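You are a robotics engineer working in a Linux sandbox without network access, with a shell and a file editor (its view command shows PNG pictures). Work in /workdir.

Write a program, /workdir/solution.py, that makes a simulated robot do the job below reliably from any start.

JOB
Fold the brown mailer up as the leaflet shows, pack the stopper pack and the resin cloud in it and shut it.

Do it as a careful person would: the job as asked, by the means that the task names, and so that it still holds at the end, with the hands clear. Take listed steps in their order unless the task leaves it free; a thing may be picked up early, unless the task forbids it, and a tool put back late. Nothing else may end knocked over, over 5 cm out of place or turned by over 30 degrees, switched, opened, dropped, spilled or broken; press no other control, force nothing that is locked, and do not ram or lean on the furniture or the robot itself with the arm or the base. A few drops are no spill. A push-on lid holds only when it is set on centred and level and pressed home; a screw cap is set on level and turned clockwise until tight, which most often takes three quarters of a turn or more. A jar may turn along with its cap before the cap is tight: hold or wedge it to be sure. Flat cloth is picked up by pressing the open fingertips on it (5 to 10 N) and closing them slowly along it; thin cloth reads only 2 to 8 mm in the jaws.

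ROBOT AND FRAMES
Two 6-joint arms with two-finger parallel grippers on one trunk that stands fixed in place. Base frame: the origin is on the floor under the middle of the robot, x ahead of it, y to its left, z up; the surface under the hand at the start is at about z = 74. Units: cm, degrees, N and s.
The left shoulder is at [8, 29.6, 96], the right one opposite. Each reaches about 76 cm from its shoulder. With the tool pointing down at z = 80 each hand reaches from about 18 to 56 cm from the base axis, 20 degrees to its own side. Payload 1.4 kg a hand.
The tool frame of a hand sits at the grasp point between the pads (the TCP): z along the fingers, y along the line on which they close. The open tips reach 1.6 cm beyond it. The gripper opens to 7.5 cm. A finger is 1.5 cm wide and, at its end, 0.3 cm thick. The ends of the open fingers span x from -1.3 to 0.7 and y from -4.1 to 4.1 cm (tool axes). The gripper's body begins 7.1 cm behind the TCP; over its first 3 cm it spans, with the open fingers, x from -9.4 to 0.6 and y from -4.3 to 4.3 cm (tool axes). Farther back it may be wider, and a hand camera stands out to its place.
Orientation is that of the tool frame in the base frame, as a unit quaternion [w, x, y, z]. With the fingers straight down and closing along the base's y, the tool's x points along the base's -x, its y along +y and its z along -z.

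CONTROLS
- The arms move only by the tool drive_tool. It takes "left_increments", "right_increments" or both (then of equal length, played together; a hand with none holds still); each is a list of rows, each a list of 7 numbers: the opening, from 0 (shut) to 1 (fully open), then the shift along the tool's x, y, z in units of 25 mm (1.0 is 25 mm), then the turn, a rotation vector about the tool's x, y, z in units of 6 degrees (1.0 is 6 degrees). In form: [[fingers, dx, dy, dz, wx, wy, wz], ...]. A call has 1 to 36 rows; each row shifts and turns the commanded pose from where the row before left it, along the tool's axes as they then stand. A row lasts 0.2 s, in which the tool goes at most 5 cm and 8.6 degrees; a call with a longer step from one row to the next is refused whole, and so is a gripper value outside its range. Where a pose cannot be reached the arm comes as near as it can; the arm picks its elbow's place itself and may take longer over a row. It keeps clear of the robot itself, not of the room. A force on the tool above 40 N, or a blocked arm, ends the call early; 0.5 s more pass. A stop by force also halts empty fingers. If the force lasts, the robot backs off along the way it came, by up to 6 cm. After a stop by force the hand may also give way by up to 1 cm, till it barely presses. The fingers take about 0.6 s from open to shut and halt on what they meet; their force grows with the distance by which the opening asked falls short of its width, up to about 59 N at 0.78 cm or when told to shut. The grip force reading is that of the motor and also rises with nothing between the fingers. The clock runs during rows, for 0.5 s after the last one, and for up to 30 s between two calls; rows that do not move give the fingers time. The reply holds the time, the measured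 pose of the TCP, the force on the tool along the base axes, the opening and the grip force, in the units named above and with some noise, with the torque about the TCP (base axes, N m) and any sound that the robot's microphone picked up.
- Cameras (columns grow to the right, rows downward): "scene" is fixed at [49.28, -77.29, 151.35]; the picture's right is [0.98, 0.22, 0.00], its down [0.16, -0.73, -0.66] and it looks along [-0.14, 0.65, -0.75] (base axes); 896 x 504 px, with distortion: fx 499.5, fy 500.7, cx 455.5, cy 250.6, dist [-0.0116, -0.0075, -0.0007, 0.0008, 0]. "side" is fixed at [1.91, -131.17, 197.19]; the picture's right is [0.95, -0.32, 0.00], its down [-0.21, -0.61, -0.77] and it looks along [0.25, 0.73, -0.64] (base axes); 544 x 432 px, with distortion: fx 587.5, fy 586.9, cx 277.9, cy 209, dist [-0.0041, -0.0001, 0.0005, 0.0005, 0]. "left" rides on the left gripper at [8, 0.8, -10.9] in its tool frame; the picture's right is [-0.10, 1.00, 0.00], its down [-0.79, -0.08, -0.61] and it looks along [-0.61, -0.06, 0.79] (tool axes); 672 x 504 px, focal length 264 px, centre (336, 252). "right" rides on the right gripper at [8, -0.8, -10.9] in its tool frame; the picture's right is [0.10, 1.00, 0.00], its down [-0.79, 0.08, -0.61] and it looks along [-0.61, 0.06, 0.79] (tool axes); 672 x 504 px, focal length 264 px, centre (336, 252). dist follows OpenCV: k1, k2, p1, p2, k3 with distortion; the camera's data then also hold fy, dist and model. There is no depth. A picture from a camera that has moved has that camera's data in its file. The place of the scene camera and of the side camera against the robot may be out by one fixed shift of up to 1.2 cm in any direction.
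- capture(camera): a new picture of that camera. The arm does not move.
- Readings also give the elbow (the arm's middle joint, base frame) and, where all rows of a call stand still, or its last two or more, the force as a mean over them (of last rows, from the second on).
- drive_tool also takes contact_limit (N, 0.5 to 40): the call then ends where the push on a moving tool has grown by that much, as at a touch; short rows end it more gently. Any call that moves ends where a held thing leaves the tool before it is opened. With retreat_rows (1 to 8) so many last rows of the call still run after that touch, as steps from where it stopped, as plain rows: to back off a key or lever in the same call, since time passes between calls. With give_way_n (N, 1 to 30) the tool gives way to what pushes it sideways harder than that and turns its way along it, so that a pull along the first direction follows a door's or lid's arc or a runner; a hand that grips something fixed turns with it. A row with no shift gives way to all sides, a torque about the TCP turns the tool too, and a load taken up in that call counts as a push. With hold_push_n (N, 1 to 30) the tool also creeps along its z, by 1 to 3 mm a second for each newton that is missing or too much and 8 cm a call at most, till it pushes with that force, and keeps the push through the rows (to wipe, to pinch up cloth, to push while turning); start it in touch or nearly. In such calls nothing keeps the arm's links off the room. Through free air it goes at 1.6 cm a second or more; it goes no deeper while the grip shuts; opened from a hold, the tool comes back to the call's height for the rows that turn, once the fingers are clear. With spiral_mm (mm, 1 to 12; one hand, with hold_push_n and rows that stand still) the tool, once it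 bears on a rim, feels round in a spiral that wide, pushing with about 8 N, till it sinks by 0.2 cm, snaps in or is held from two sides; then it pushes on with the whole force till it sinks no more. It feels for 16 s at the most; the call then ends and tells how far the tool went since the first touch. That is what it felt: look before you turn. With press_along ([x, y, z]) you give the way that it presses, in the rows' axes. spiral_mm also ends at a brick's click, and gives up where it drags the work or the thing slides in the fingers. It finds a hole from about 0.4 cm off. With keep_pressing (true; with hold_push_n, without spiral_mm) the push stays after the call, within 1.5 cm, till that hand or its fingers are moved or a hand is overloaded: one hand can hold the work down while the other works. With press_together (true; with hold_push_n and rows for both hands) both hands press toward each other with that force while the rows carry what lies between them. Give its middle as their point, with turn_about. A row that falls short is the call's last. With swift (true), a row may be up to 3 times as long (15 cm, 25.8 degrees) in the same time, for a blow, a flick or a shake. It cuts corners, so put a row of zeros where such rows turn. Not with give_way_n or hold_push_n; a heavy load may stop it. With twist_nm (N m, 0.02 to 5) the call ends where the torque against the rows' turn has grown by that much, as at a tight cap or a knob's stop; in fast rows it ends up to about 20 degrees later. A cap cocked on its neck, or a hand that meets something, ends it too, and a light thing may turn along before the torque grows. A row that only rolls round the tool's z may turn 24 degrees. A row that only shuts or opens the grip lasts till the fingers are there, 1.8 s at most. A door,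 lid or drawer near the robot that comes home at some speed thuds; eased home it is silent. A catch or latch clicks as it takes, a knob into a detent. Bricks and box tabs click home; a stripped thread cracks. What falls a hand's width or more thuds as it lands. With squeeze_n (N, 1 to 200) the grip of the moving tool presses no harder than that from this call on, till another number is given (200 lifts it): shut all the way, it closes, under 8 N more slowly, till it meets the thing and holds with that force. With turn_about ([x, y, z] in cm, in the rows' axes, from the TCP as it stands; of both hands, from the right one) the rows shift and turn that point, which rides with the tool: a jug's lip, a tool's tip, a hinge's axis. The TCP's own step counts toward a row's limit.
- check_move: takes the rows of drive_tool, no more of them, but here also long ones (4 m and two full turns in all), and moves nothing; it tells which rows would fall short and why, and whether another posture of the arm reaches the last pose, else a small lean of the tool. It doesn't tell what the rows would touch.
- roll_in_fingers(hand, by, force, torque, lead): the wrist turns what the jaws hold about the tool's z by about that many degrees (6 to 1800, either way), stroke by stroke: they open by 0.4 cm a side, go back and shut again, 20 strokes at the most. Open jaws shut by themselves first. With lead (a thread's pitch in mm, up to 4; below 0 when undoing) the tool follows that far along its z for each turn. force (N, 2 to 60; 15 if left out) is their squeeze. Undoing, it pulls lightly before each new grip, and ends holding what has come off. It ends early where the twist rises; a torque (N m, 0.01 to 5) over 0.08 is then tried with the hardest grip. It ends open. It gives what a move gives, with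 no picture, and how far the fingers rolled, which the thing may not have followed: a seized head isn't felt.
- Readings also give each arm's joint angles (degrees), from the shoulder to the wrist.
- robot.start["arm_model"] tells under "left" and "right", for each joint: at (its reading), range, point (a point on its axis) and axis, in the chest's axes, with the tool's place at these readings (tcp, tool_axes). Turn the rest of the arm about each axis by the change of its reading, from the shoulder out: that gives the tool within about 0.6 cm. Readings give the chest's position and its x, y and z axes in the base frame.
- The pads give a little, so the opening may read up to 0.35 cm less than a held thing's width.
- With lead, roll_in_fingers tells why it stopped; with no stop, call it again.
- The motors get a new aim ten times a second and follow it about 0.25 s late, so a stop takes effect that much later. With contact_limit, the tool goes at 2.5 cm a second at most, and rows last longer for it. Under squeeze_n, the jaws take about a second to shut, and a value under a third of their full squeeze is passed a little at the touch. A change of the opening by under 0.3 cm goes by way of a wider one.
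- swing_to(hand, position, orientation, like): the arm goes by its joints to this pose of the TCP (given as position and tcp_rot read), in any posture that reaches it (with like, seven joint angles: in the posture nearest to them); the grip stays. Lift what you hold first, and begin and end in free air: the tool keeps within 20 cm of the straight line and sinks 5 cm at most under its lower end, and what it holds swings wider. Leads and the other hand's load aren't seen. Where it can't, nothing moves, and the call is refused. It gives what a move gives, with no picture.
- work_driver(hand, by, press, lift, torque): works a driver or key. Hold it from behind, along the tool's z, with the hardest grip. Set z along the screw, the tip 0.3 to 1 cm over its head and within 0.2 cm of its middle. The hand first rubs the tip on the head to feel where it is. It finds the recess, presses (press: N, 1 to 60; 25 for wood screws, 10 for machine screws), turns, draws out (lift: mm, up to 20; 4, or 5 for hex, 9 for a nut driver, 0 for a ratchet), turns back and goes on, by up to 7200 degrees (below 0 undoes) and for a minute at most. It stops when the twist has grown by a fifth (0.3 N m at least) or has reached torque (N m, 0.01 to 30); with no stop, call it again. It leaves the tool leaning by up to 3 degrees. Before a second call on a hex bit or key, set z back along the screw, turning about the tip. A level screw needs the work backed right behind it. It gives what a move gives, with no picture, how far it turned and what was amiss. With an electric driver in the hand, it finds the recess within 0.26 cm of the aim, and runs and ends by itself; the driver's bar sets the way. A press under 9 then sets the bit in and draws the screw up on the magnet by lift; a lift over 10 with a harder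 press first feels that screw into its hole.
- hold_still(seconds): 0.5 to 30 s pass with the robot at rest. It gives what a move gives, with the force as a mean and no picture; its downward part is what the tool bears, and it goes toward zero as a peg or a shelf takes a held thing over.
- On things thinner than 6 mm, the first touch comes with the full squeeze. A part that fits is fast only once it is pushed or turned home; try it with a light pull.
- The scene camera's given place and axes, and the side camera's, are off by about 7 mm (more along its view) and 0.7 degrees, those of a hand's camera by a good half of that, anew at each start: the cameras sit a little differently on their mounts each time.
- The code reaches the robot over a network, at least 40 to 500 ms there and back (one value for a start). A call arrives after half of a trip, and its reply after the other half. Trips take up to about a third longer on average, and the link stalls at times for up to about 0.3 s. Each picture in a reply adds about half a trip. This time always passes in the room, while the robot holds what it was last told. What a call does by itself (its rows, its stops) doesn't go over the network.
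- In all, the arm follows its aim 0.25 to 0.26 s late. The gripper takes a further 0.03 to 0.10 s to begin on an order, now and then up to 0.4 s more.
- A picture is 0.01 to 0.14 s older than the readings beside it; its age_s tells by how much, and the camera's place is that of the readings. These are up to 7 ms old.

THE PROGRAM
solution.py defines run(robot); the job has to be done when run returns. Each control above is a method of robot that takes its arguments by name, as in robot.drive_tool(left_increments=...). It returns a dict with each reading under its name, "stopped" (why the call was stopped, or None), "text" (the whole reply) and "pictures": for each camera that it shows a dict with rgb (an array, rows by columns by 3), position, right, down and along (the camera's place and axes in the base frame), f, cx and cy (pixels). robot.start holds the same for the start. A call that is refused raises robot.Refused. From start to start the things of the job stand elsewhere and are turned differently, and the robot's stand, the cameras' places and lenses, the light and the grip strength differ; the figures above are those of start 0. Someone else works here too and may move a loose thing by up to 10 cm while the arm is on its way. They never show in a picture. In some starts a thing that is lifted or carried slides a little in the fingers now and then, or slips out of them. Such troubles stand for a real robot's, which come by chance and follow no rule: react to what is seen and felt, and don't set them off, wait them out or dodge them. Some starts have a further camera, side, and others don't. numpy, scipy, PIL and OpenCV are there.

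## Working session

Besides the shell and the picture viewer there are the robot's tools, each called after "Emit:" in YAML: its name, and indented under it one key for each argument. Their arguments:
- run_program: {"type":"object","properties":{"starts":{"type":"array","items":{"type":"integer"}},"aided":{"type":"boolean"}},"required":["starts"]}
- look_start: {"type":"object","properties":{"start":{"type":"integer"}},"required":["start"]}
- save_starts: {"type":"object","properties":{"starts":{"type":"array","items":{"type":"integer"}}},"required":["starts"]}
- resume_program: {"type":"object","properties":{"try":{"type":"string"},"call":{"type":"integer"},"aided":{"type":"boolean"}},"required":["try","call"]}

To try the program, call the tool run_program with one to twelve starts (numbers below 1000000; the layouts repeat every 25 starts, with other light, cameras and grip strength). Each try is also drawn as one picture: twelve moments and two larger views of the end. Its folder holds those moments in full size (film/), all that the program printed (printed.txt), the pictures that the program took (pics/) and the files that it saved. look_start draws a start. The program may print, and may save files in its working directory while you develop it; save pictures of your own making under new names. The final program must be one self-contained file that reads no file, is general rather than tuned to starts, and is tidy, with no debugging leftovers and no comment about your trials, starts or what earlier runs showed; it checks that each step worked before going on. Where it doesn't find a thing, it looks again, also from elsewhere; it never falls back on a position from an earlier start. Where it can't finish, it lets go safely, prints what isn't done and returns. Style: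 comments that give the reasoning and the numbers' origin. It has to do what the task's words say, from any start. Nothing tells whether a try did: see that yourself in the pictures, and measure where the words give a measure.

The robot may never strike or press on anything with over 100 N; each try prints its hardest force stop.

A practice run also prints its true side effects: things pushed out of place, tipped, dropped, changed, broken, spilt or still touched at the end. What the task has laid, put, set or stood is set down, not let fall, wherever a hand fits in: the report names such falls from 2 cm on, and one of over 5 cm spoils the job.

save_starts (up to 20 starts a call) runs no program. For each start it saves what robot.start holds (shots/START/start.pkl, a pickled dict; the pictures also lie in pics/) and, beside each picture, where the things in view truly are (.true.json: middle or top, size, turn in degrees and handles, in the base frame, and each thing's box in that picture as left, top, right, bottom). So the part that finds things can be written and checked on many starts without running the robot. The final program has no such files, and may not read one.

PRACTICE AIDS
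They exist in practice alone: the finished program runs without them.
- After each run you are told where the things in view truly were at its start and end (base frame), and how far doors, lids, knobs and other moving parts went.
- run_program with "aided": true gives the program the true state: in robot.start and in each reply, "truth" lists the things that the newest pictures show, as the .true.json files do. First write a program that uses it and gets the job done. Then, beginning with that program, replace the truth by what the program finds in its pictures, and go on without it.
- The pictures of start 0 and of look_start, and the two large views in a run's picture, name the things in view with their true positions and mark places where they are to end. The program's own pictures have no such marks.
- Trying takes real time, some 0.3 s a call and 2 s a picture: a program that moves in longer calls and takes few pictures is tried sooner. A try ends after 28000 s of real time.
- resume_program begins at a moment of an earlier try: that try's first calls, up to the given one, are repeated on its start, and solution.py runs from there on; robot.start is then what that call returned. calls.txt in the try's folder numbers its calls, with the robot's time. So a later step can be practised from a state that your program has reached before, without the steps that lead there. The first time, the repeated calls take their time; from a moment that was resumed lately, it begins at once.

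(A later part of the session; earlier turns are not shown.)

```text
truly, at the start (base frame, cm): brown mailer middle [35.9, -6.6, 74.1], turned -93.0 degrees; stopper pack middle [43.8, -29.9, 75.0], turned 86.0 degrees; brown mailer inside top [36.3, -6.6, 74.3], turned -93.0 degrees; resin cloud middle [40.7, 27.0, 74.9], turned -55.0 degrees; brown mailer right wall top middle [35.2, -22.0, 74.1], turned to -0.0 degrees (shut 90.0, open 0.0); brown mailer right inner wall middle [35.0, -25.4, 74.1], turned to -0.0 degrees (shut 90.0, open 0.0); brown mailer left inner wall middle [36.9, 12.3, 74.1], turned to -0.0 degrees (shut 90.0, open 0.0); brown mailer right outer wall middle [35.3, -18.5, 74.1], turned to -0.0 degrees (shut 90.0, open 0.0); brown mailer left wall top middle [36.7, 8.9, 74.1], turned to -0.0 degrees (shut 90.0, open 0.0); brown mailer left front ear middle [28.3, 4.6, 74.1], turned to -0.0 degrees (shut 90.0, open 0.0); brown mailer left outer wall middle [36.5, 5.4, 74.1], turned to -0.0 degrees (shut 90.0, open 0.0); brown mailer right front ear middle [27.3, -16.9, 74.1], turned to -0.0 degrees (shut 90.0, open 0.0); brown mailer right back ear middle [43.5, -17.7, 74.1], turned to 0.0 degrees (shut 90.0, open 0.0); brown mailer left back ear middle [44.6, 3.8, 74.1], turned to 0.0 degrees (shut 90.0, open 0.0); brown mailer front wall middle [27.7, -6.1, 74.1], turned to 0.0 degrees (shut 90.0, open 0.0); brown mailer back wall middle [44.2, -7.0, 74.1], turned to -0.0 degrees (shut 90.0, open 0.0)
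truly, at the end (base frame, cm): brown mailer middle [46.0, -0.5, 74.1], turned -106.0 degrees; stopper pack middle [45.6, -4.0, 75.3], turned -17.0 degrees; brown mailer inside top [46.4, -0.6, 74.3], turned -106.0 degrees; resin cloud middle [47.6, 2.6, 75.2], turned -16.0 degrees; brown mailer right wall top middle [43.6, -8.6, 80.5], turned to 80.8 degrees (shut 90.0, open 0.0); brown mailer right front ear middle [40.8, -7.8, 77.2], turned to 89.4 degrees (shut 90.0, open 0.0); brown mailer right outer wall middle [43.5, -9.0, 77.3], turned to 89.6 degrees (shut 90.0, open 0.0); brown mailer right inner wall middle [43.7, -8.3, 77.5], turned to 98.5 degrees (shut 90.0, open 0.0); brown mailer right lid wing middle [44.0, -7.8, 78.0], turned to 92.3 degrees (shut 90.0, open 0.0); brown mailer right back ear middle [46.3, -9.4, 77.1], turned to 89.5 degrees (shut 90.0, open 0.0); round mirror middle [42.5, -48.0, 74.7], turned -90.0 degrees; brown mailer left front ear middle [45.6, 8.5, 77.2], turned to 89.5 degrees (shut 90.0, open 0.0); brown mailer left wall top middle [48.4, 7.7, 80.5], turned to 78.3 degrees (shut 90.0, open 0.0); brown mailer left outer wall middle [48.5, 8.0, 77.3], turned to 89.7 degrees (shut 90.0, open 0.0); brown mailer left inner wall middle [48.3, 7.4, 77.5], turned to 100.9 degrees (shut 90.0, open 0.0); brown mailer left lid wing middle [48.3, 6.8, 78.0], turned to 92.3 degrees (shut 90.0, open 0.0)
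truly, parts that move: brown mailer right wall top turns from 90 (shut) to 0 (open) degrees: -0 at the start, -0.2 to 99.3 on the way, 80.8 at the end; brown mailer right inner wall turns from 90 (shut) to 0 (open) degrees: -0 at the start, -0 to 110.2 on the way, 98.5 at the end; brown mailer left inner wall turns from 90 (shut) to 0 (open) degrees: -0 at the start, -0 to 110.6 on the way, 100.9 at the end; brown mailer right outer wall turns from 90 (shut) to 0 (open) degrees: -0 at the start, -0.5 to 90.4 on the way, 89.6 at the end; brown mailer left wall top turns from 90 (shut) to 0 (open) degrees: -0 at the start, -0.7 to 88.8 on the way, 78.3 at the end; brown mailer left front ear turns from 90 (shut) to 0 (open) degrees: -0 at the start, -5.2 to 164 on the way, 89.5 at the end; brown mailer left outer wall turns from 90 (shut) to 0 (open) degrees: -0 at the start, -0 to 90.5 on the way, 89.7 at the end; brown mailer right front ear turns from 90 (shut) to 0 (open) degrees: -0 at the start, -5.2 to 154.2 on the way, 89.4 at the end
The mailer is folded, packed and shut.

start 1046: the program ran to its end; ended at 883 s after 330 calls; force stops 0; side effects: none; picture: runs/098_start1046/film.png
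truly, at the start (base frame, cm): brown mailer middle [40.1, 4.3, 74.2], turned -50.0 degrees; stopper pack middle [41.6, -21.7, 75.0], turned 73.0 degrees; brown mailer inside top [40.4, 4.6, 74.3], turned -50.0 degrees; resin cloud middle [53.6, 41.6, 74.9], turned 175.0 degrees; brown mailer front wall middle [33.7, -1.0, 74.2], turned to -0.0 degrees (shut 90.0, open 0.0); brown mailer left inner wall middle [28.1, 18.9, 74.2], turned to -0.0 degrees (shut 90.0, open 0.0); brown mailer left wall top middle [30.2, 16.2, 74.2], turned to -0.0 degrees (shut 90.0, open 0.0); brown mailer left back ear middle [39.5, 17.8, 74.2], turned to -0.0 degrees (shut 90.0, open 0.0); brown mailer left front ear middle [27.0, 7.4, 74.2], turned to -0.0 degrees (shut 90.0, open 0.0); brown mailer left outer wall middle [32.5, 13.6, 74.2], turned to -0.0 degrees (shut 90.0, open 0.0); brown mailer right front ear middle [40.7, -9.2, 74.2], turned to -0.0 degrees (shut 90.0, open 0.0); brown mailer left lid wing middle [46.4, 22.5, 74.2], turned to -0.0 degrees (shut 90.0, open 0.0); brown mailer right outer wall middle [47.8, -4.9, 74.2], turned to -0.0 degrees (shut 90.0, open 0.0); brown mailer back wall middle [46.5, 9.6, 74.2], turned to -0.1 degrees (shut 90.0, open 0.0); brown mailer right wall top middle [50.0, -7.6, 74.2], turned to -0.0 degrees (shut 90.0, open 0.0); brown mailer lid middle [52.8, 14.8, 74.2], turned to 0.0 degrees (shut 90.0, open 0.0)
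truly, at the end (base frame, cm): brown mailer middle [47.3, 1.8, 74.1], turned -105.0 degrees; stopper pack middle [46.9, -2.3, 75.3], turned -17.0 degrees; resin cloud middle [48.6, 4.7, 75.2], turned 166.0 degrees; brown mailer right wall top middle [45.1, -6.4, 80.5], turned to 80.3 degrees (shut 90.0, open 0.0); brown mailer left front ear middle [46.7, 10.8, 77.2], turned to 89.5 degrees (shut 90.0, open 0.0); brown mailer left wall top middle [49.5, 10.0, 80.5], turned to 81.2 degrees (shut 90.0, open 0.0); brown mailer right front ear middle [42.3, -5.6, 77.2], turned to 89.5 degrees (shut 90.0, open 0.0); round mirror middle [47.5, -43.0, 74.7], turned -90.0 degrees; brown mailer right outer wall middle [45.0, -6.7, 77.3], turned to 89.6 degrees (shut 90.0, open 0.0); brown mailer right inner wall middle [45.2, -6.0, 77.5], turned to 98.9 degrees (shut 90.0, open 0.0); brown mailer right lid wing middle [45.5, -5.6, 77.9], turned to 90.2 degrees (shut 90.0, open 0.0); brown mailer front wall middle [42.3, 3.2, 77.3], turned to 89.1 degrees (shut 90.0, open 0.0); brown mailer left outer wall middle [49.6, 10.4, 77.3], turned to 89.6 degrees (shut 90.0, open 0.0); brown mailer left inner wall middle [49.4, 9.7, 77.5], turned to 98.1 degrees (shut 90.0, open 0.0); brown mailer left lid wing middle [49.5, 9.2, 77.9], turned to 90.4 degrees (shut 90.0, open 0.0); brown mailer tuck flap middle [42.6, 3.1, 77.2], turned to 88.2 degrees (shut 90.0, open 0.0)
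truly, parts that move: brown mailer front wall turns from 90 (shut) to 0 (open) degrees: -0 at the start, -0 to 140.1 on the way, 89.1 at the end; brown mailer left inner wall turns from 90 (shut) to 0 (open) degrees: -0 at the start, -0 to 105.8 on the way, 98.1 at the end; brown mailer left wall top turns from 90 (shut) to 0 (open) degrees: -0 at the start, -0 to 94.4 on the way, 81.2 at the end; brown mailer left back ear turns from 90 (shut) to 0 (open) degrees: -0 at the start, -18.7 to 162 on the way, 89.5 at the end; brown mailer left front ear turns from 90 (shut) to 0 (open) degrees: -0 at the start, -7.5 to 155.7 on the way, 89.5 at the end; brown mailer left outer wall turns from 90 (shut) to 0 (open) degrees: -0 at the start, -0 to 90.5 on the way, 89.6 at the end; brown mailer right front ear turns from 90 (shut) to 0 (open) degrees: -0 at the start, -7.5 to 149.9 on the way, 89.5 at the end; brown mailer left lid wing turns from 90 (shut) to 0 (open) degrees: -0 at the start, -32.4 to 172 on the way, 90.4 at the end
The mailer is folded, packed and shut.

start 1050: the program ran to its end; ended at 1000 s after 378 calls; force stops 0; side effects: none; picture: runs/098_start1050/film.png
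truly, at the start (base frame, cm): brown mailer middle [44.7, 9.5, 74.1], turned -96.0 degrees; stopper pack middle [35.6, -30.9, 75.0], turned 92.0 degrees; brown mailer inside top [45.1, 9.5, 74.3], turned -96.0 degrees; resin cloud middle [40.2, 46.5, 74.9], turned -17.0 degrees; brown mailer left front ear middle [37.7, 21.0, 74.1], turned to -0.0 degrees (shut 90.0, open 0.0); brown mailer right front ear middle [35.5, -0.4, 74.1], turned to -0.0 degrees (shut 90.0, open 0.0); brown mailer front wall middle [36.5, 10.3, 74.1], turned to 0.0 degrees (shut 90.0, open 0.0); brown mailer left outer wall middle [45.9, 21.5, 74.1], turned to -0.0 degrees (shut 90.0, open 0.0); brown mailer left wall top middle [46.3, 24.9, 74.1], turned to -0.0 degrees (shut 90.0, open 0.0); brown mailer left inner wall middle [46.6, 28.3, 74.1], turned to -0.0 degrees (shut 90.0, open 0.0); brown mailer right wall top middle [43.2, -5.9, 74.1], turned to -0.0 degrees (shut 90.0, open 0.0); brown mailer right inner wall middle [42.9, -9.3, 74.1], turned to -0.0 degrees (shut 90.0, open 0.0); brown mailer right outer wall middle [43.5, -2.4, 74.1], turned to -0.0 degrees (shut 90.0, open 0.0); brown mailer left back ear middle [53.9, 19.4, 74.1], turned to 0.0 degrees (shut 90.0, open 0.0); brown mailer right back ear middle [51.8, -2.0, 74.1], turned to 0.0 degrees (shut 90.0, open 0.0); brown mailer back wall middle [53.0, 8.7, 74.1], turned to -0.0 degrees (shut 90.0, open 0.0)
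truly, at the end (base frame, cm): brown mailer middle [46.2, 2.4, 74.1], turned -105.0 degrees; stopper pack middle [46.1, -1.5, 75.3], turned 165.0 degrees; brown mailer inside top [46.6, 2.3, 74.3], turned -105.0 degrees; brown mailer left front ear middle [45.6, 11.3, 77.2], turned to 89.5 degrees (shut 90.0, open 0.0); round mirror middle [47.5, -38.0, 74.7], turned -90.0 degrees; brown mailer left wall top middle [48.4, 10.6, 80.5], turned to 80.5 degrees (shut 90.0, open 0.0); brown mailer right wall top middle [44.0, -5.9, 80.5], turned to 80.6 degrees (shut 90.0, open 0.0); long gold ray middle [35.9, -50.7, 74.6], turned 93.0 degrees; brown mailer right front ear middle [41.2, -5.1, 77.2], turned to 89.5 degrees (shut 90.0, open 0.0); brown mailer right outer wall middle [43.9, -6.2, 77.3], turned to 89.6 degrees (shut 90.0, open 0.0); brown mailer left outer wall middle [48.5, 10.9, 77.3], turned to 89.6 degrees (shut 90.0, open 0.0); brown mailer left inner wall middle [48.3, 10.2, 77.5], turned to 98.7 degrees (shut 90.0, open 0.0); brown mailer front wall middle [41.2, 3.7, 77.3], turned to 89.1 degrees (shut 90.0, open 0.0); brown mailer left lid wing middle [48.4, 9.8, 77.9], turned to 90.1 degrees (shut 90.0, open 0.0); brown mailer right inner wall middle [44.1, -5.5, 77.5], turned to 98.7 degrees (shut 90.0, open 0.0); brown mailer tuck flap middle [41.5, 3.6, 77.2], turned to 88.1 degrees (shut 90.0, open 0.0)
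truly, parts that move: brown mailer left front ear turns from 90 (shut) to 0 (open) degrees: -0 at the start, -10 to 161.9 on the way, 89.5 at the end; brown mailer right front ear turns from 90 (shut) to 0 (open) degrees: -0 at the start, -10 to 159.2 on the way, 89.5 at the end; brown mailer front wall turns from 90 (shut) to 0 (open) degrees: 0 at the start, 0 to 141.3 on the way, 89.1 at the end; brown mailer left outer wall turns from 90 (shut) to 0 (open) degrees: -0 at the start, -0 to 90.4 on the way, 89.6 at the end; brown mailer left wall top turns from 90 (shut) to 0 (open) degrees: -0 at the start, -0.5 to 94.3 on the way, 80.5 at the end; brown mailer left inner wall turns from 90 (shut) to 0 (open) degrees: -0 at the start, -0 to 109 on the way, 98.7 at the end; brown mailer right wall top turns from 90 (shut) to 0 (open) degrees: -0 at the start, -0.1 to 97 on the way, 80.6 at the end; brown mailer right inner wall turns from 90 (shut) to 0 (open) degrees: -0 at the start, -0 to 107.8 on the way, 98.7 at the end
The mailer is folded, packed and shut.

start 1030: the program ran to its end; ended at 1020 s after 380 calls; force stops 0; side effects: none; picture: runs/098_start1030/film.png
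truly, at the start (base frame, cm): brown mailer middle [46.8, 10.2, 74.2], turned -106.0 degrees; stopper pack middle [38.6, -39.0, 75.0], turned -58.0 degrees; brown mailer inside top [47.2, 10.1, 74.3], turned -106.0 degrees; resin cloud middle [41.0, 35.0, 74.9], turned -106.0 degrees; brown mailer front wall middle [38.9, 12.5, 74.2], turned to -0.0 degrees (shut 90.0, open 0.0); brown mailer left front ear middle [42.0, 22.8, 74.2], turned to -0.0 degrees (shut 90.0, open 0.0); brown mailer right front ear middle [36.0, 2.2, 74.2], turned to -0.0 degrees (shut 90.0, open 0.0); brown mailer left outer wall middle [50.1, 21.8, 74.2], turned to 0.0 degrees (shut 90.0, open 0.0); long gold ray middle [35.9, -60.7, 74.6], turned 93.0 degrees; brown mailer left wall top middle [51.1, 25.1, 74.2], turned to -0.0 degrees (shut 90.0, open 0.0); round mirror middle [47.5, -48.0, 74.7], turned -90.0 degrees; brown mailer right outer wall middle [43.5, -1.3, 74.2], turned to 0.0 degrees (shut 90.0, open 0.0); brown mailer left inner wall middle [52.1, 28.4, 74.2], turned to -0.0 degrees (shut 90.0, open 0.0); long gold ray middle [41.1, -60.7, 74.6], turned 88.0 degrees; brown mailer back wall middle [54.8, 7.9, 74.2], turned to -0.0 degrees (shut 90.0, open 0.0); brown mailer left back ear middle [57.6, 18.3, 74.2], turned to -0.0 degrees (shut 90.0, open 0.0)
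truly, at the end (base frame, cm): brown mailer middle [45.3, -1.0, 74.1], turned -106.0 degrees; stopper pack middle [45.1, -4.5, 75.3], turned -20.0 degrees; brown mailer inside top [45.7, -1.1, 74.3], turned -106.0 degrees; resin cloud middle [47.0, 1.8, 75.2], turned 170.0 degrees; brown mailer right wall top middle [42.9, -9.1, 80.5], turned to 80.7 degrees (shut 90.0, open 0.0); brown mailer right front ear middle [40.1, -8.3, 77.2], turned to 89.5 degrees (shut 90.0, open 0.0); brown mailer right outer wall middle [42.9, -9.5, 77.3], turned to 89.6 degrees (shut 90.0, open 0.0); brown mailer right inner wall middle [43.0, -8.8, 77.5], turned to 98.6 degrees (shut 90.0, open 0.0); brown mailer right lid wing middle [43.3, -8.4, 77.9], turned to 90.5 degrees (shut 90.0, open 0.0); brown mailer left front ear middle [44.9, 8.0, 77.2], turned to 89.5 degrees (shut 90.0, open 0.0); brown mailer right back ear middle [45.7, -9.9, 77.1], turned to 89.5 degrees (shut 90.0, open 0.0); brown mailer left wall top middle [47.7, 7.2, 80.5], turned to 79.8 degrees (shut 90.0, open 0.0); brown mailer left outer wall middle [47.8, 7.5, 77.3], turned to 89.6 degrees (shut 90.0, open 0.0); brown mailer left inner wall middle [47.6, 6.8, 77.5], turned to 99.4 degrees (shut 90.0, open 0.0); brown mailer left lid wing middle [47.6, 6.4, 77.9], turned to 90.5 degrees (shut 90.0, open 0.0); brown mailer front wall middle [40.3, 0.5, 77.3], turned to 89.1 degrees (shut 90.0, open 0.0)
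truly, parts that move: brown mailer front wall turns from 90 (shut) to 0 (open) degrees: -0 at the start, -0 to 140.8 on the way, 89.1 at the end; brown mailer left front ear turns from 90 (shut) to 0 (open) degrees: -0 at the start, -9 to 157 on the way, 89.5 at the end; brown mailer right front ear turns from 90 (shut) to 0 (open) degrees: -0 at the start, -9 to 161.4 on the way, 89.5 at the end; brown mailer left outer wall turns from 90 (shut) to 0 (open) degrees: 0 at the start, -0.4 to 90.4 on the way, 89.6 at the end; brown mailer left wall top turns from 90 (shut) to 0 (open) degrees: -0 at the start, -0.6 to 95.1 on the way, 79.8 at the end; brown mailer right outer wall turns from 90 (shut) to 0 (open) degrees: 0 at the start, -0.5 to 90.4 on the way, 89.6 at the end; brown mailer left inner wall turns from 90 (shut) to 0 (open) degrees: -0 at the start, -0 to 111 on the way, 99.4 at the end; brown mailer back wall turns from 90 (shut) to 0 (open) degrees: -0 at the start, -0.3 to 139.6 on the way, 91.2 at the end
The mailer is folded, packed and shut.
```

```bash
cd /workdir && ./ends 098; cat runs/098_*/printed.txt
```

```text
1013 1028 1030 1033 1037 1041 1044 1045 1046 1048 1049 1050 The mailer is folded, packed and shut.
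The mailer is folded, packed and shut.
The mailer is folded, packed and shut.
The mailer is folded, packed and shut.
The mailer is folded, packed and shut.
The mailer is folded, packed and shut.
The mailer is folded, packed and shut.
The mailer is folded, packed and shut.
The mailer is folded, packed and shut.
The mailer is folded, packed and shut.
The mailer is folded, packed and shut.
The mailer is folded, packed and shut.
```

View /workdir/v/ends.jpg

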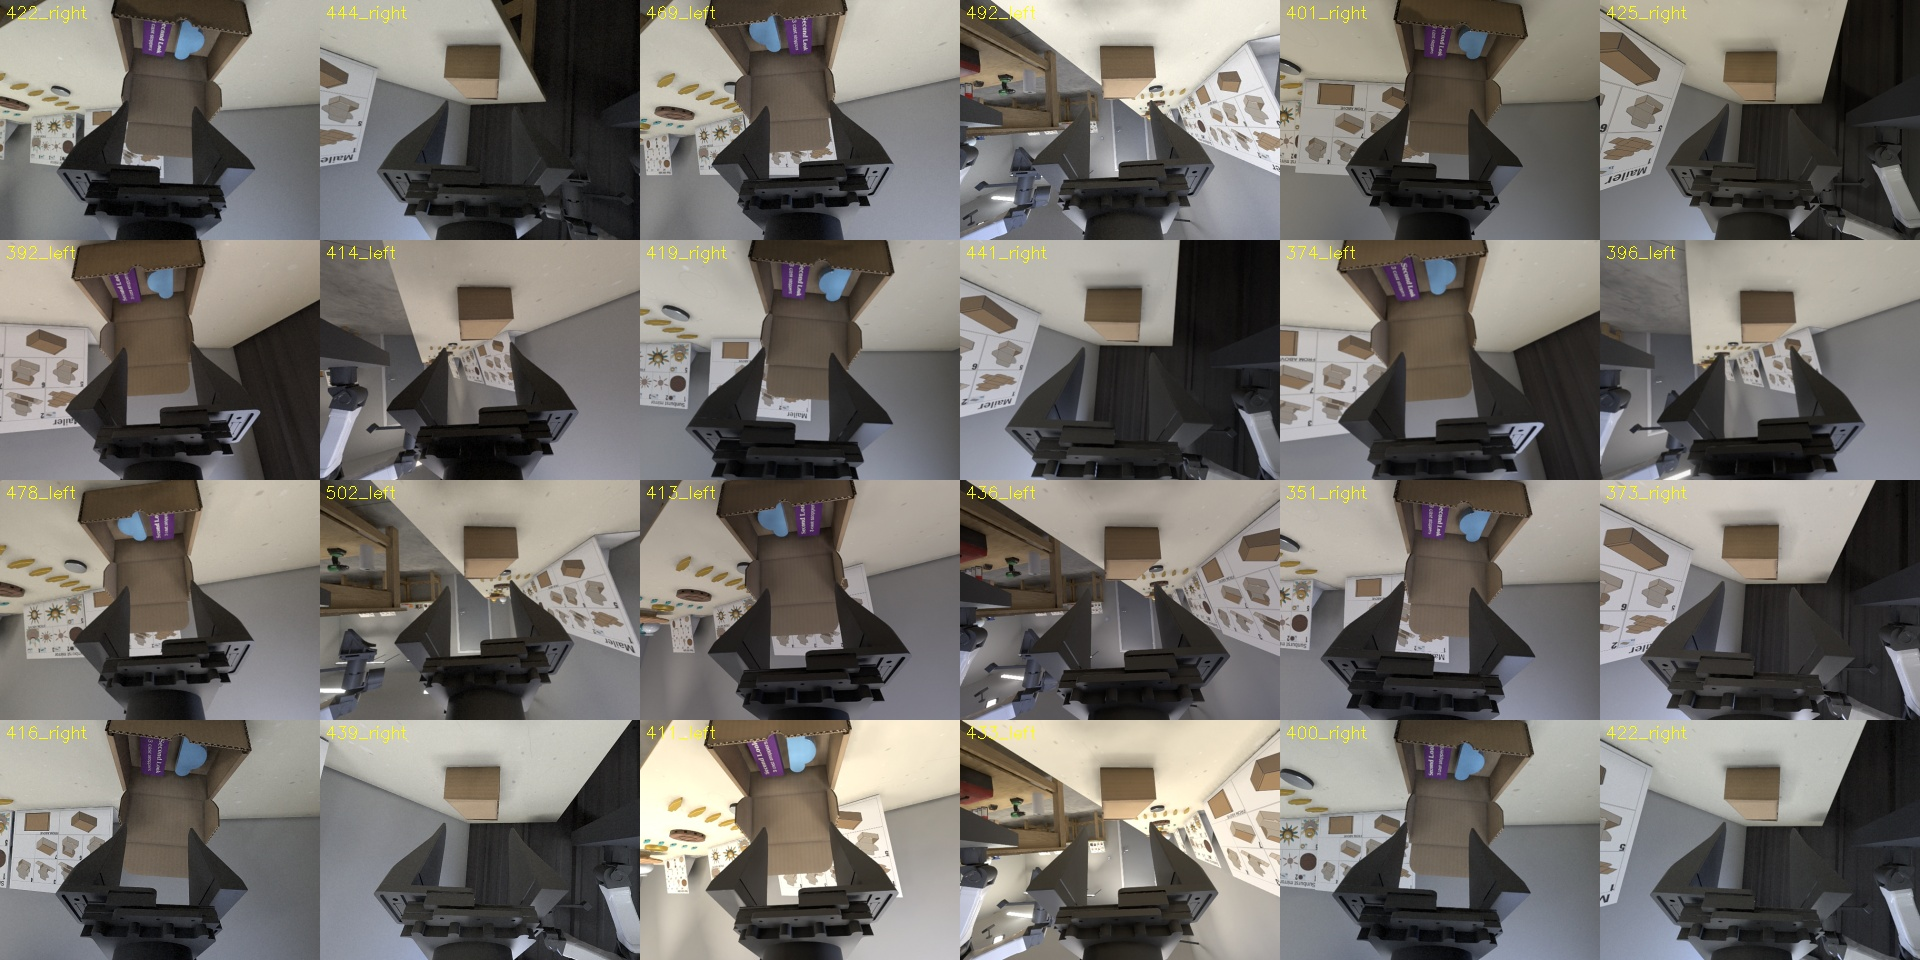

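```bash
cd /workdir && cmp solution.py final_b.py && grep -n -i "open(\|pickle\|truth\|DEBUG\|imwrite\|\blog(\|trace_\|trial\|earlier run\|start [0-9]" solution.py; grep -n "print(" solution.py
```

```text
416:    return np.log(cv2.GaussianBlur(rgb.astype(np.float32), (0, 0), blur) + 8.0)
984:        misfit = np.abs(np.log(np.ptp(local, axis=0) / (length, width))).max()
2372:                print(f"Gave up at {name}: {why}. Not done: {', '.join(name for name, _ in steps)}.")
2374:            print(f"Trouble with {name}: {why}. Beginning it anew.")
2375:    print("The mailer is folded, packed and shut.")
```

Emit:
run_program:
  starts: [2001,2002,2004,2006,2007,2009,2010,2011,2014,2015,2017,2018]

```text
start 2001: the program ran to its end; ended at 978 s after 369 calls; force stops 0; side effects: none; picture: runs/099_start2001/film.png
truly, at the start (base frame, cm): brown mailer middle [38.2, 9.1, 74.2], turned -69.0 degrees; stopper pack middle [33.8, -15.6, 75.0], turned 65.0 degrees; brown mailer inside top [38.6, 9.3, 74.3], turned -69.0 degrees; resin cloud middle [37.4, 38.4, 74.9], turned 119.0 degrees; brown mailer left wall top middle [32.7, 23.6, 74.2], turned to -0.0 degrees (shut 90.0, open 0.0); brown mailer left inner wall middle [31.5, 26.8, 74.2], turned to -0.0 degrees (shut 90.0, open 0.0); brown mailer left outer wall middle [34.0, 20.4, 74.2], turned to 0.0 degrees (shut 90.0, open 0.0); brown mailer left back ear middle [42.0, 22.1, 74.2], turned to -0.0 degrees (shut 90.0, open 0.0); brown mailer right front ear middle [34.3, -3.8, 74.2], turned to -0.0 degrees (shut 90.0, open 0.0); brown mailer front wall middle [30.4, 6.2, 74.2], turned to -0.0 degrees (shut 90.0, open 0.0); brown mailer left front ear middle [26.8, 16.3, 74.2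], turned to -0.0 degrees (shut 90.0, open 0.0); brown mailer left lid wing middle [50.0, 24.3, 74.2], turned to -0.0 degrees (shut 90.0, open 0.0); brown mailer right outer wall middle [42.4, -2.1, 74.2], turned to 0.0 degrees (shut 90.0, open 0.0); brown mailer back wall middle [46.0, 12.0, 74.2], turned to -0.0 degrees (shut 90.0, open 0.0); brown mailer right wall top middle [43.6, -5.4, 74.2], turned to -0.0 degrees (shut 90.0, open 0.0); brown mailer right inner wall middle [44.8, -8.6, 74.2], turned to -0.0 degrees (shut 90.0, open 0.0)
truly, at the end (base frame, cm): brown mailer middle [43.7, 3.0, 74.1], turned -103.0 degrees; stopper pack middle [43.8, -0.3, 75.3], turned -14.0 degrees; resin cloud middle [45.3, 6.6, 75.2], turned 171.0 degrees; brown mailer left front ear middle [42.8, 12.0, 77.2], turned to 89.5 degrees (shut 90.0, open 0.0); round mirror middle [42.5, -43.0, 74.7], turned -90.0 degrees; brown mailer left wall top middle [45.6, 11.3, 80.5], turned to 79.3 degrees (shut 90.0, open 0.0); brown mailer right wall top middle [41.7, -5.3, 80.5], turned to 80.4 degrees (shut 90.0, open 0.0); brown mailer right front ear middle [38.9, -4.6, 77.2], turned to 89.5 degrees (shut 90.0, open 0.0); brown mailer right outer wall middle [41.6, -5.6, 77.3], turned to 89.6 degrees (shut 90.0, open 0.0); brown mailer left outer wall middle [45.7, 11.6, 77.3], turned to 89.7 degrees (shut 90.0, open 0.0); brown mailer left inner wall middle [45.6, 10.9, 77.5], turned to 100.0 degrees (shut 90.0, open 0.0); brown mailer left lid wing middle [45.6, 10.5, 77.9], turned to 90.5 degrees (shut 90.0, open 0.0); brown mailer right inner wall middle [41.8, -4.9, 77.5], turned to 98.8 degrees (shut 90.0, open 0.0); brown mailer front wall middle [38.6, 4.2, 77.3], turned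 to 89.1 degrees (shut 90.0, open 0.0); brown mailer right lid wing middle [42.1, -4.4, 77.9], turned to 92.2 degrees (shut 90.0, open 0.0); brown mailer tuck flap middle [38.9, 4.1, 77.2], turned to 88.2 degrees (shut 90.0, open 0.0)
truly, parts that move: brown mailer left wall top turns from 90 (shut) to 0 (open) degrees: -0 at the start, -0.2 to 92.8 on the way, 79.3 at the end; brown mailer left inner wall turns from 90 (shut) to 0 (open) degrees: -0 at the start, -0 to 110.5 on the way, 100 at the end; brown mailer left outer wall turns from 90 (shut) to 0 (open) degrees: 0 at the start, -0.3 to 90.4 on the way, 89.7 at the end; brown mailer left back ear turns from 90 (shut) to 0 (open) degrees: -0 at the start, -15.8 to 154.3 on the way, 89.4 at the end; brown mailer right front ear turns from 90 (shut) to 0 (open) degrees: -0 at the start, -7.6 to 150.8 on the way, 89.5 at the end; brown mailer front wall turns from 90 (shut) to 0 (open) degrees: -0 at the start, -0 to 140.2 on the way, 89.1 at the end; brown mailer left front ear turns from 90 (shut) to 0 (open) degrees: -0 at the start, -7.6 to 164.8 on the way, 89.5 at the end; brown mailer left lid wing turns from 90 (shut) to 0 (open) degrees: -0 at the start, -0 to 172 on the way, 90.5 at the end
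The mailer is folded, packed and shut.

start 2002: the program ran to its end; ended at 1004 s after 351 calls; force stops 0; side effects: none; picture: runs/099_start2002/film.png
truly, at the start (base frame, cm): brown mailer middle [47.2, -2.8, 74.2], turned -55.0 degrees; stopper pack middle [42.5, -36.8, 75.0], turned 175.0 degrees; brown mailer inside top [47.5, -2.6, 74.3], turned -55.0 degrees; resin cloud middle [41.0, 30.4, 74.9], turned -33.0 degrees; brown mailer left inner wall middle [36.3, 12.6, 74.2], turned to -0.0 degrees (shut 90.0, open 0.0); brown mailer left wall top middle [38.3, 9.8, 74.2], turned to -0.0 degrees (shut 90.0, open 0.0); brown mailer left outer wall middle [40.3, 7.0, 74.2], turned to 0.0 degrees (shut 90.0, open 0.0); brown mailer left front ear middle [34.4, 1.3, 74.2], turned to -0.0 degrees (shut 90.0, open 0.0); brown mailer front wall middle [40.5, -7.6, 74.2], turned to -0.0 degrees (shut 90.0, open 0.0); brown mailer left back ear middle [47.7, 10.7, 74.2], turned to -0.0 degrees (shut 90.0, open 0.0); brown mailer right front ear middle [46.7, -16.3, 74.2], turned to -0.0 degrees (shut 90.0, open 0.0); brown mailer left lid wing middle [54.9, 14.8, 74.2], turned to -0.0 degrees (shut 90.0, open 0.0); brown mailer right outer wall middle [54.1, -12.6, 74.2], turned to 0.0 degrees (shut 90.0, open 0.0); brown mailer back wall middle [54.0, 2.0, 74.2], turned to -0.0 degrees (shut 90.0, open 0.0); brown mailer right wall top middle [56.1, -15.5, 74.2], turned to -0.0 degrees (shut 90.0, open 0.0); brown mailer right inner wall middle [58.1, -18.2, 74.2], turned to -0.0 degrees (shut 90.0, open 0.0)
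truly, at the end (base frame, cm): brown mailer middle [46.1, -0.7, 74.1], turned -110.0 degrees; stopper pack middle [45.5, -3.8, 75.3], turned 159.0 degrees; brown mailer inside top [46.5, -0.9, 74.3], turned -110.0 degrees; brown mailer right wall top middle [43.1, -8.7, 80.5], turned to 80.9 degrees (shut 90.0, open 0.0); brown mailer right front ear middle [40.4, -7.7, 77.2], turned to 89.5 degrees (shut 90.0, open 0.0); brown mailer right outer wall middle [43.0, -9.0, 77.3], turned to 89.6 degrees (shut 90.0, open 0.0); brown mailer right inner wall middle [43.3, -8.4, 77.5], turned to 98.4 degrees (shut 90.0, open 0.0); brown mailer right lid wing middle [43.6, -8.0, 77.9], turned to 90.9 degrees (shut 90.0, open 0.0); brown mailer right back ear middle [45.8, -9.7, 77.1], turned to 89.5 degrees (shut 90.0, open 0.0); brown mailer left front ear middle [46.3, 8.3, 77.2], turned to 89.5 degrees (shut 90.0, open 0.0); brown mailer left wall top middle [49.1, 7.3, 80.5], turned to 79.7 degrees (shut 90.0, open 0.0); brown mailer front wall middle [41.2, 1.1, 77.3], turned to 89.1 degrees (shut 90.0, open 0.0); brown mailer tuck flap middle [41.5, 1.0, 77.2], turned to 88.2 degrees (shut 90.0, open 0.0); brown mailer left outer wall middle [49.2, 7.6, 77.3], turned to 89.6 degrees (shut 90.0, open 0.0); brown mailer left inner wall middle [49.0, 6.9, 77.5], turned to 99.5 degrees (shut 90.0, open 0.0); brown mailer left lid wing middle [48.9, 6.4, 77.9], turned to 91.4 degrees (shut 90.0, open 0.0)
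truly, parts that move: brown mailer left inner wall turns from 90 (shut) to 0 (open) degrees: -0 at the start, -0 to 108.8 on the way, 99.5 at the end; brown mailer left wall top turns from 90 (shut) to 0 (open) degrees: -0 at the start, -0.4 to 93.4 on the way, 79.7 at the end; brown mailer left outer wall turns from 90 (shut) to 0 (open) degrees: 0 at the start, 0 to 90.4 on the way, 89.6 at the end; brown mailer left front ear turns from 90 (shut) to 0 (open) degrees: -0 at the start, -8.2 to 160.8 on the way, 89.5 at the end; brown mailer front wall turns from 90 (shut) to 0 (open) degrees: -0 at the start, -0 to 140.5 on the way, 89.1 at the end; brown mailer left back ear turns from 90 (shut) to 0 (open) degrees: -0 at the start, -17.6 to 158.4 on the way, 89.5 at the end; brown mailer right front ear turns from 90 (shut) to 0 (open) degrees: -0 at the start, -8.2 to 161.6 on the way, 89.5 at the end; brown mailer left lid wing turns from 90 (shut) to 0 (open) degrees: -0 at the start, -21.4 to 172 on the way, 91.4 at the end
The mailer is folded, packed and shut.

start 2004: the program ran to its end; ended at 1006 s after 368 calls; force stops 0; side effects: none; picture: runs/099_start2004/film.png
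truly, at the start (base frame, cm): brown mailer middle [40.7, -0.4, 74.1], turned -73.0 degrees; stopper pack middle [37.9, -25.5, 75.0], turned -40.0 degrees; brown mailer inside top [41.1, -0.3, 74.3], turned -73.0 degrees; resin cloud middle [49.7, 21.4, 74.9], turned 58.0 degrees; brown mailer right front ear middle [36.1, -13.1, 74.1], turned to -0.0 degrees (shut 90.0, open 0.0); brown mailer front wall middle [32.8, -2.9, 74.1], turned to 0.0 degrees (shut 90.0, open 0.0); brown mailer right outer wall middle [44.3, -11.9, 74.1], turned to -0.0 degrees (shut 90.0, open 0.0); brown mailer left front ear middle [29.7, 7.4, 74.1], turned to -0.0 degrees (shut 90.0, open 0.0); brown mailer left wall top middle [36.1, 14.3, 74.1], turned to -0.0 degrees (shut 90.0, open 0.0); brown mailer left inner wall middle [35.1, 17.6, 74.1], turned to -0.0 degrees (shut 90.0, open 0.0); brown mailer right wall top middle [45.3, -15.2, 74.1], turned to -0.0 degrees (shut 90.0, open 0.0); brown mailer left outer wall middle [37.1, 11.0, 74.1], turned to -0.0 degrees (shut 90.0, open 0.0); brown mailer right inner wall middle [46.4, -18.5, 74.1], turned to -0.0 degrees (shut 90.0, open 0.0); brown mailer left back ear middle [45.3, 12.3, 74.1], turned to 0.0 degrees (shut 90.0, open 0.0); brown mailer right back ear middle [51.7, -8.3, 74.1], turned to 0.0 degrees (shut 90.0, open 0.0); brown mailer back wall middle [48.7, 2.0, 74.1], turned to -0.0 degrees (shut 90.0, open 0.0)
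truly, at the end (base frame, cm): brown mailer middle [45.7, 1.7, 74.1], turned -106.0 degrees; stopper pack middle [45.1, -2.4, 75.3], turned -19.0 degrees; brown mailer inside top [46.1, 1.6, 74.3], turned -106.0 degrees; resin cloud middle [47.3, 4.6, 75.2], turned -11.0 degrees; brown mailer right wall top middle [43.3, -6.5, 80.5], turned to 80.9 degrees (shut 90.0, open 0.0); brown mailer right front ear middle [40.5, -5.6, 77.2], turned to 89.5 degrees (shut 90.0, open 0.0); brown mailer left front ear middle [45.3, 10.7, 77.2], turned to 89.5 degrees (shut 90.0, open 0.0); brown mailer right outer wall middle [43.2, -6.8, 77.3], turned to 89.6 degrees (shut 90.0, open 0.0); brown mailer left wall top middle [48.1, 9.9, 80.5], turned to 79.6 degrees (shut 90.0, open 0.0); brown mailer right inner wall middle [43.4, -6.1, 77.5], turned to 98.3 degrees (shut 90.0, open 0.0); brown mailer right lid wing middle [43.7, -5.7, 77.9], turned to 90.3 degrees (shut 90.0, open 0.0); round mirror middle [42.5, -48.0, 74.7], turned -90.0 degrees; brown mailer right back ear middle [46.0, -7.3, 77.1], turned to 89.5 degrees (shut 90.0, open 0.0); brown mailer front wall middle [40.7, 3.2, 77.3], turned to 89.1 degrees (shut 90.0, open 0.0); brown mailer left outer wall middle [48.2, 10.2, 77.3], turned to 89.6 degrees (shut 90.0, open 0.0); brown mailer left inner wall middle [48.0, 9.5, 77.5], turned to 99.6 degrees (shut 90.0, open 0.0)
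truly, parts that move: brown mailer right front ear turns from 90 (shut) to 0 (open) degrees: -0 at the start, -8.5 to 153.5 on the way, 89.5 at the end; brown mailer front wall turns from 90 (shut) to 0 (open) degrees: 0 at the start, 0 to 140.6 on the way, 89.1 at the end; brown mailer right outer wall turns from 90 (shut) to 0 (open) degrees: -0 at the start, -0.4 to 90.4 on the way, 89.6 at the end; brown mailer left front ear turns from 90 (shut) to 0 (open) degrees: -0 at the start, -8.5 to 165.1 on the way, 89.5 at the end; brown mailer left wall top turns from 90 (shut) to 0 (open) degrees: -0 at the start, -0.7 to 93.2 on the way, 79.6 at the end; brown mailer left inner wall turns from 90 (shut) to 0 (open) degrees: -0 at the start, -0 to 111 on the way, 99.6 at the end; brown mailer right wall top turns from 90 (shut) to 0 (open) degrees: -0 at the start, -0.1 to 99.4 on the way, 80.9 at the end; brown mailer left outer wall turns from 90 (shut) to 0 (open) degrees: -0 at the start, -0 to 90.4 on the way, 89.6 at the end
The mailer is folded, packed and shut.

start 2006: the program ran to its end; ended at 913 s after 352 calls; force stops 0; side effects: none; picture: runs/099_start2006/film.png
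truly, at the start (base frame, cm): brown mailer middle [50.3, 8.0, 74.1], turned -70.0 degrees; stopper pack middle [49.0, -21.1, 75.0], turned -112.0 degrees; brown mailer inside top [50.7, 8.2, 74.3], turned -70.0 degrees; resin cloud middle [52.2, 37.6, 74.9], turned 126.0 degrees; long gold ray middle [40.9, -50.7, 74.6], turned 93.0 degrees; brown mailer left front ear middle [39.0, 15.3, 74.1], turned to -0.0 degrees (shut 90.0, open 0.0); long gold ray middle [46.1, -50.7, 74.6], turned 88.0 degrees; brown mailer left wall top middle [45.0, 22.6, 74.1], turned to -0.0 degrees (shut 90.0, open 0.0); brown mailer left outer wall middle [46.2, 19.3, 74.1], turned to -0.0 degrees (shut 90.0, open 0.0); brown mailer left inner wall middle [43.8, 25.8, 74.1], turned to -0.0 degrees (shut 90.0, open 0.0); brown mailer front wall middle [42.6, 5.2, 74.1], turned to 0.0 degrees (shut 90.0, open 0.0); long gold ray middle [51.0, -50.7, 74.6], turned 91.0 degrees; round mirror middle [52.5, -38.0, 74.7], turned -90.0 degrees; long gold ray middle [56.1, -50.7, 74.6], turned 87.0 degrees; brown mailer left back ear middle [54.3, 20.9, 74.1], turned to 0.0 degrees (shut 90.0, open 0.0); brown mailer right front ear middle [46.4, -4.9, 74.1], turned to -0.0 degrees (shut 90.0, open 0.0)
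truly, at the end (base frame, cm): brown mailer middle [48.7, 5.5, 74.1], turned -72.0 degrees; stopper pack middle [50.5, 2.3, 75.3], turned -163.0 degrees; brown mailer inside top [49.0, 5.7, 74.3], turned -72.0 degrees; brown mailer left wall top middle [46.0, 13.6, 80.5], turned to 78.9 degrees (shut 90.0, open 0.0); brown mailer left front ear middle [43.2, 12.7, 77.2], turned to 89.5 degrees (shut 90.0, open 0.0); brown mailer left outer wall middle [45.9, 13.9, 77.3], turned to 89.7 degrees (shut 90.0, open 0.0); brown mailer left inner wall middle [46.1, 13.3, 77.5], turned to 100.3 degrees (shut 90.0, open 0.0); brown mailer left lid wing middle [46.4, 12.8, 77.9], turned to 91.2 degrees (shut 90.0, open 0.0); brown mailer left back ear middle [48.7, 14.5, 77.1], turned to 89.5 degrees (shut 90.0, open 0.0); brown mailer front wall middle [43.7, 3.9, 77.3], turned to 88.7 degrees (shut 90.0, open 0.0); brown mailer tuck flap middle [44.0, 4.0, 77.2], turned to 88.1 degrees (shut 90.0, open 0.0); long gold ray middle [40.9, -50.7, 74.6], turned 93.0 degrees; brown mailer lid middle [48.7, 5.5, 80.2], turned to 91.4 degrees (shut 90.0, open 0.0); round mirror middle [52.5, -38.0, 74.7], turned -90.0 degrees; long gold ray middle [46.1, -50.7, 74.6], turned 88.0 degrees; brown mailer back wall middle [53.5, 7.1, 77.3], turned to 91.2 degrees (shut 90.0, open 0.0)
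truly, parts that move: brown mailer left front ear turns from 90 (shut) to 0 (open) degrees: -0 at the start, -7.7 to 154.3 on the way, 89.5 at the end; brown mailer left wall top turns from 90 (shut) to 0 (open) degrees: -0 at the start, -0.8 to 91.9 on the way, 78.9 at the end; brown mailer left outer wall turns from 90 (shut) to 0 (open) degrees: -0 at the start, -0 to 90.4 on the way, 89.7 at the end; brown mailer left inner wall turns from 90 (shut) to 0 (open) degrees: -0 at the start, -0 to 109.3 on the way, 100.3 at the end; brown mailer front wall turns from 90 (shut) to 0 (open) degrees: 0 at the start, 0 to 140.2 on the way, 88.7 at the end; brown mailer left back ear turns from 90 (shut) to 0 (open) degrees: 0 at the start, -16.9 to 158.7 on the way, 89.5 at the end; brown mailer right front ear turns from 90 (shut) to 0 (open) degrees: -0 at the start, -7.7 to 161.1 on the way, 89.4 at the end; brown mailer right inner wall turns from 90 (shut) to 0 (open) degrees: -0 at the start, -0 to 110.7 on the way, 98.3 at the end
The mailer is folded, packed and shut.

start 2007: the program ran to its end; ended at 1047 s after 389 calls; force stops 0; side effects: none; picture: runs/099_start2007/film.png
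truly, at the start (base frame, cm): brown mailer middle [38.6, 2.9, 74.1], turned -117.0 degrees; stopper pack middle [37.1, -33.3, 75.0], turned -101.0 degrees; brown mailer inside top [39.0, 2.7, 74.3], turned -117.0 degrees; resin cloud middle [36.6, 35.0, 74.9], turned 94.0 degrees; brown mailer front wall middle [31.2, 6.6, 74.1], turned to 0.0 degrees (shut 90.0, open 0.0); brown mailer right inner wall middle [30.1, -14.0, 74.1], turned to -0.0 degrees (shut 90.0, open 0.0); brown mailer left front ear middle [36.1, 16.1, 74.1], turned to -0.0 degrees (shut 90.0, open 0.0); brown mailer right wall top middle [31.6, -11.0, 74.1], turned to -0.0 degrees (shut 90.0, open 0.0); brown mailer right back ear middle [41.0, -10.4, 74.1], turned to 0.0 degrees (shut 90.0, open 0.0); brown mailer right outer wall middle [33.2, -7.9, 74.1], turned to -0.0 degrees (shut 90.0, open 0.0); brown mailer left outer wall middle [44.0, 13.6, 74.1], turned to -0.0 degrees (shut 90.0, open 0.0); brown mailer right lid wing middle [48.8, -13.5, 74.1], turned to 0.0 degrees (shut 90.0, open 0.0); brown mailer left wall top middle [45.6, 16.7, 74.1], turned to -0.0 degrees (shut 90.0, open 0.0); brown mailer right front ear middle [26.5, -3.1, 74.1], turned to -0.0 degrees (shut 90.0, open 0.0); brown mailer left inner wall middle [47.1, 19.7, 74.1], turned to -0.0 degrees (shut 90.0, open 0.0); brown mailer back wall middle [46.0, -0.9, 74.1], turned to -0.0 degrees (shut 90.0, open 0.0)
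truly, at the end (base frame, cm): brown mailer middle [44.2, 1.7, 74.1], turned -108.0 degrees; stopper pack middle [43.8, -2.4, 75.3], turned 161.0 degrees; brown mailer inside top [44.5, 1.5, 74.3], turned -108.0 degrees; resin cloud middle [45.9, 4.3, 75.2], turned -18.0 degrees; brown mailer right wall top middle [41.6, -6.5, 80.5], turned to 80.9 degrees (shut 90.0, open 0.0); brown mailer left front ear middle [43.9, 10.7, 77.2], turned to 89.5 degrees (shut 90.0, open 0.0); brown mailer left wall top middle [46.7, 9.8, 80.5], turned to 80.4 degrees (shut 90.0, open 0.0); brown mailer right front ear middle [38.8, -5.6, 77.2], turned to 89.5 degrees (shut 90.0, open 0.0); brown mailer right outer wall middle [41.5, -6.8, 77.3], turned to 89.6 degrees (shut 90.0, open 0.0); brown mailer right inner wall middle [41.7, -6.1, 77.5], turned to 98.4 degrees (shut 90.0, open 0.0); brown mailer right lid wing middle [42.0, -5.7, 78.0], turned to 90.5 degrees (shut 90.0, open 0.0); brown mailer front wall middle [39.2, 3.2, 77.3], turned to 89.1 degrees (shut 90.0, open 0.0); brown mailer left outer wall middle [46.8, 10.1, 77.3], turned to 89.6 degrees (shut 90.0, open 0.0); brown mailer left lid wing middle [46.6, 9.0, 78.0], turned to 90.4 degrees (shut 90.0, open 0.0); brown mailer left inner wall middle [46.6, 9.4, 77.5], turned to 98.9 degrees (shut 90.0, open 0.0); brown mailer tuck flap middle [39.5, 3.1, 77.3], turned to 88.9 degrees (shut 90.0, open 0.0)
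truly, parts that move: brown mailer front wall turns from 90 (shut) to 0 (open) degrees: 0 at the start, 0 to 141.1 on the way, 89.1 at the end; brown mailer right inner wall turns from 90 (shut) to 0 (open) degrees: -0 at the start, -0 to 108.3 on the way, 98.4 at the end; brown mailer left front ear turns from 90 (shut) to 0 (open) degrees: -0 at the start, -9.6 to 158 on the way, 89.5 at the end; brown mailer right wall top turns from 90 (shut) to 0 (open) degrees: -0 at the start, -0.4 to 99.1 on the way, 80.9 at the end; brown mailer right back ear turns from 90 (shut) to 0 (open) degrees: 0 at the start, -5.3 to 152.8 on the way, 89.5 at the end; brown mailer right outer wall turns from 90 (shut) to 0 (open) degrees: -0 at the start, -1 to 90.4 on the way, 89.6 at the end; brown mailer left outer wall turns from 90 (shut) to 0 (open) degrees: -0 at the start, -0 to 90.5 on the way, 89.6 at the end; brown mailer right lid wing turns from 90 (shut) to 0 (open) degrees: 0 at the start, -2.1 to 172 on the way, 90.5 at the end
The mailer is folded, packed and shut.

start 2009: the program ran to its end; ended at 1049 s after 364 calls; force stops 0; side effects: none; picture: runs/099_start2009/film.png
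truly, at the start (base frame, cm): brown mailer middle [51.5, 6.7, 74.2], turned 37.0 degrees; stopper pack middle [39.2, -24.1, 75.0], turned 158.0 degrees; brown mailer inside top [51.3, 7.0, 74.3], turned 37.0 degrees; resin cloud middle [63.6, 37.9, 74.9], turned -139.0 degrees; brown mailer left inner wall middle [36.5, -4.7, 74.2], turned to -0.0 degrees (shut 90.0, open 0.0); brown mailer tuck flap middle [36.9, 26.0, 74.1], turned to 0.0 degrees (shut 90.0, open 0.0); brown mailer left lid wing middle [33.6, 13.8, 74.2], turned to -0.0 degrees (shut 90.0, open 0.0); brown mailer lid middle [41.6, 19.8, 74.2], turned to -0.0 degrees (shut 90.0, open 0.0); brown mailer left wall top middle [39.2, -2.6, 74.2], turned to -0.0 degrees (shut 90.0, open 0.0); brown mailer left outer wall middle [42.0, -0.5, 74.2], turned to 0.0 degrees (shut 90.0, open 0.0); brown mailer left back ear middle [38.0, 6.7, 74.2], turned to -0.0 degrees (shut 90.0, open 0.0); brown mailer back wall middle [46.5, 13.3, 74.2], turned to -0.0 degrees (shut 90.0, open 0.0); brown mailer right lid wing middle [49.6, 25.8, 74.2], turned to -0.0 degrees (shut 90.0, open 0.0); brown mailer left front ear middle [47.9, -6.3, 74.2], turned to -0.0 degrees (shut 90.0, open 0.0); brown mailer right back ear middle [55.2, 19.7, 74.2], turned to -0.0 degrees (shut 90.0, open 0.0); brown mailer front wall middle [56.5, 0.1, 74.2], turned to -0.0 degrees (shut 90.0, open 0.0)
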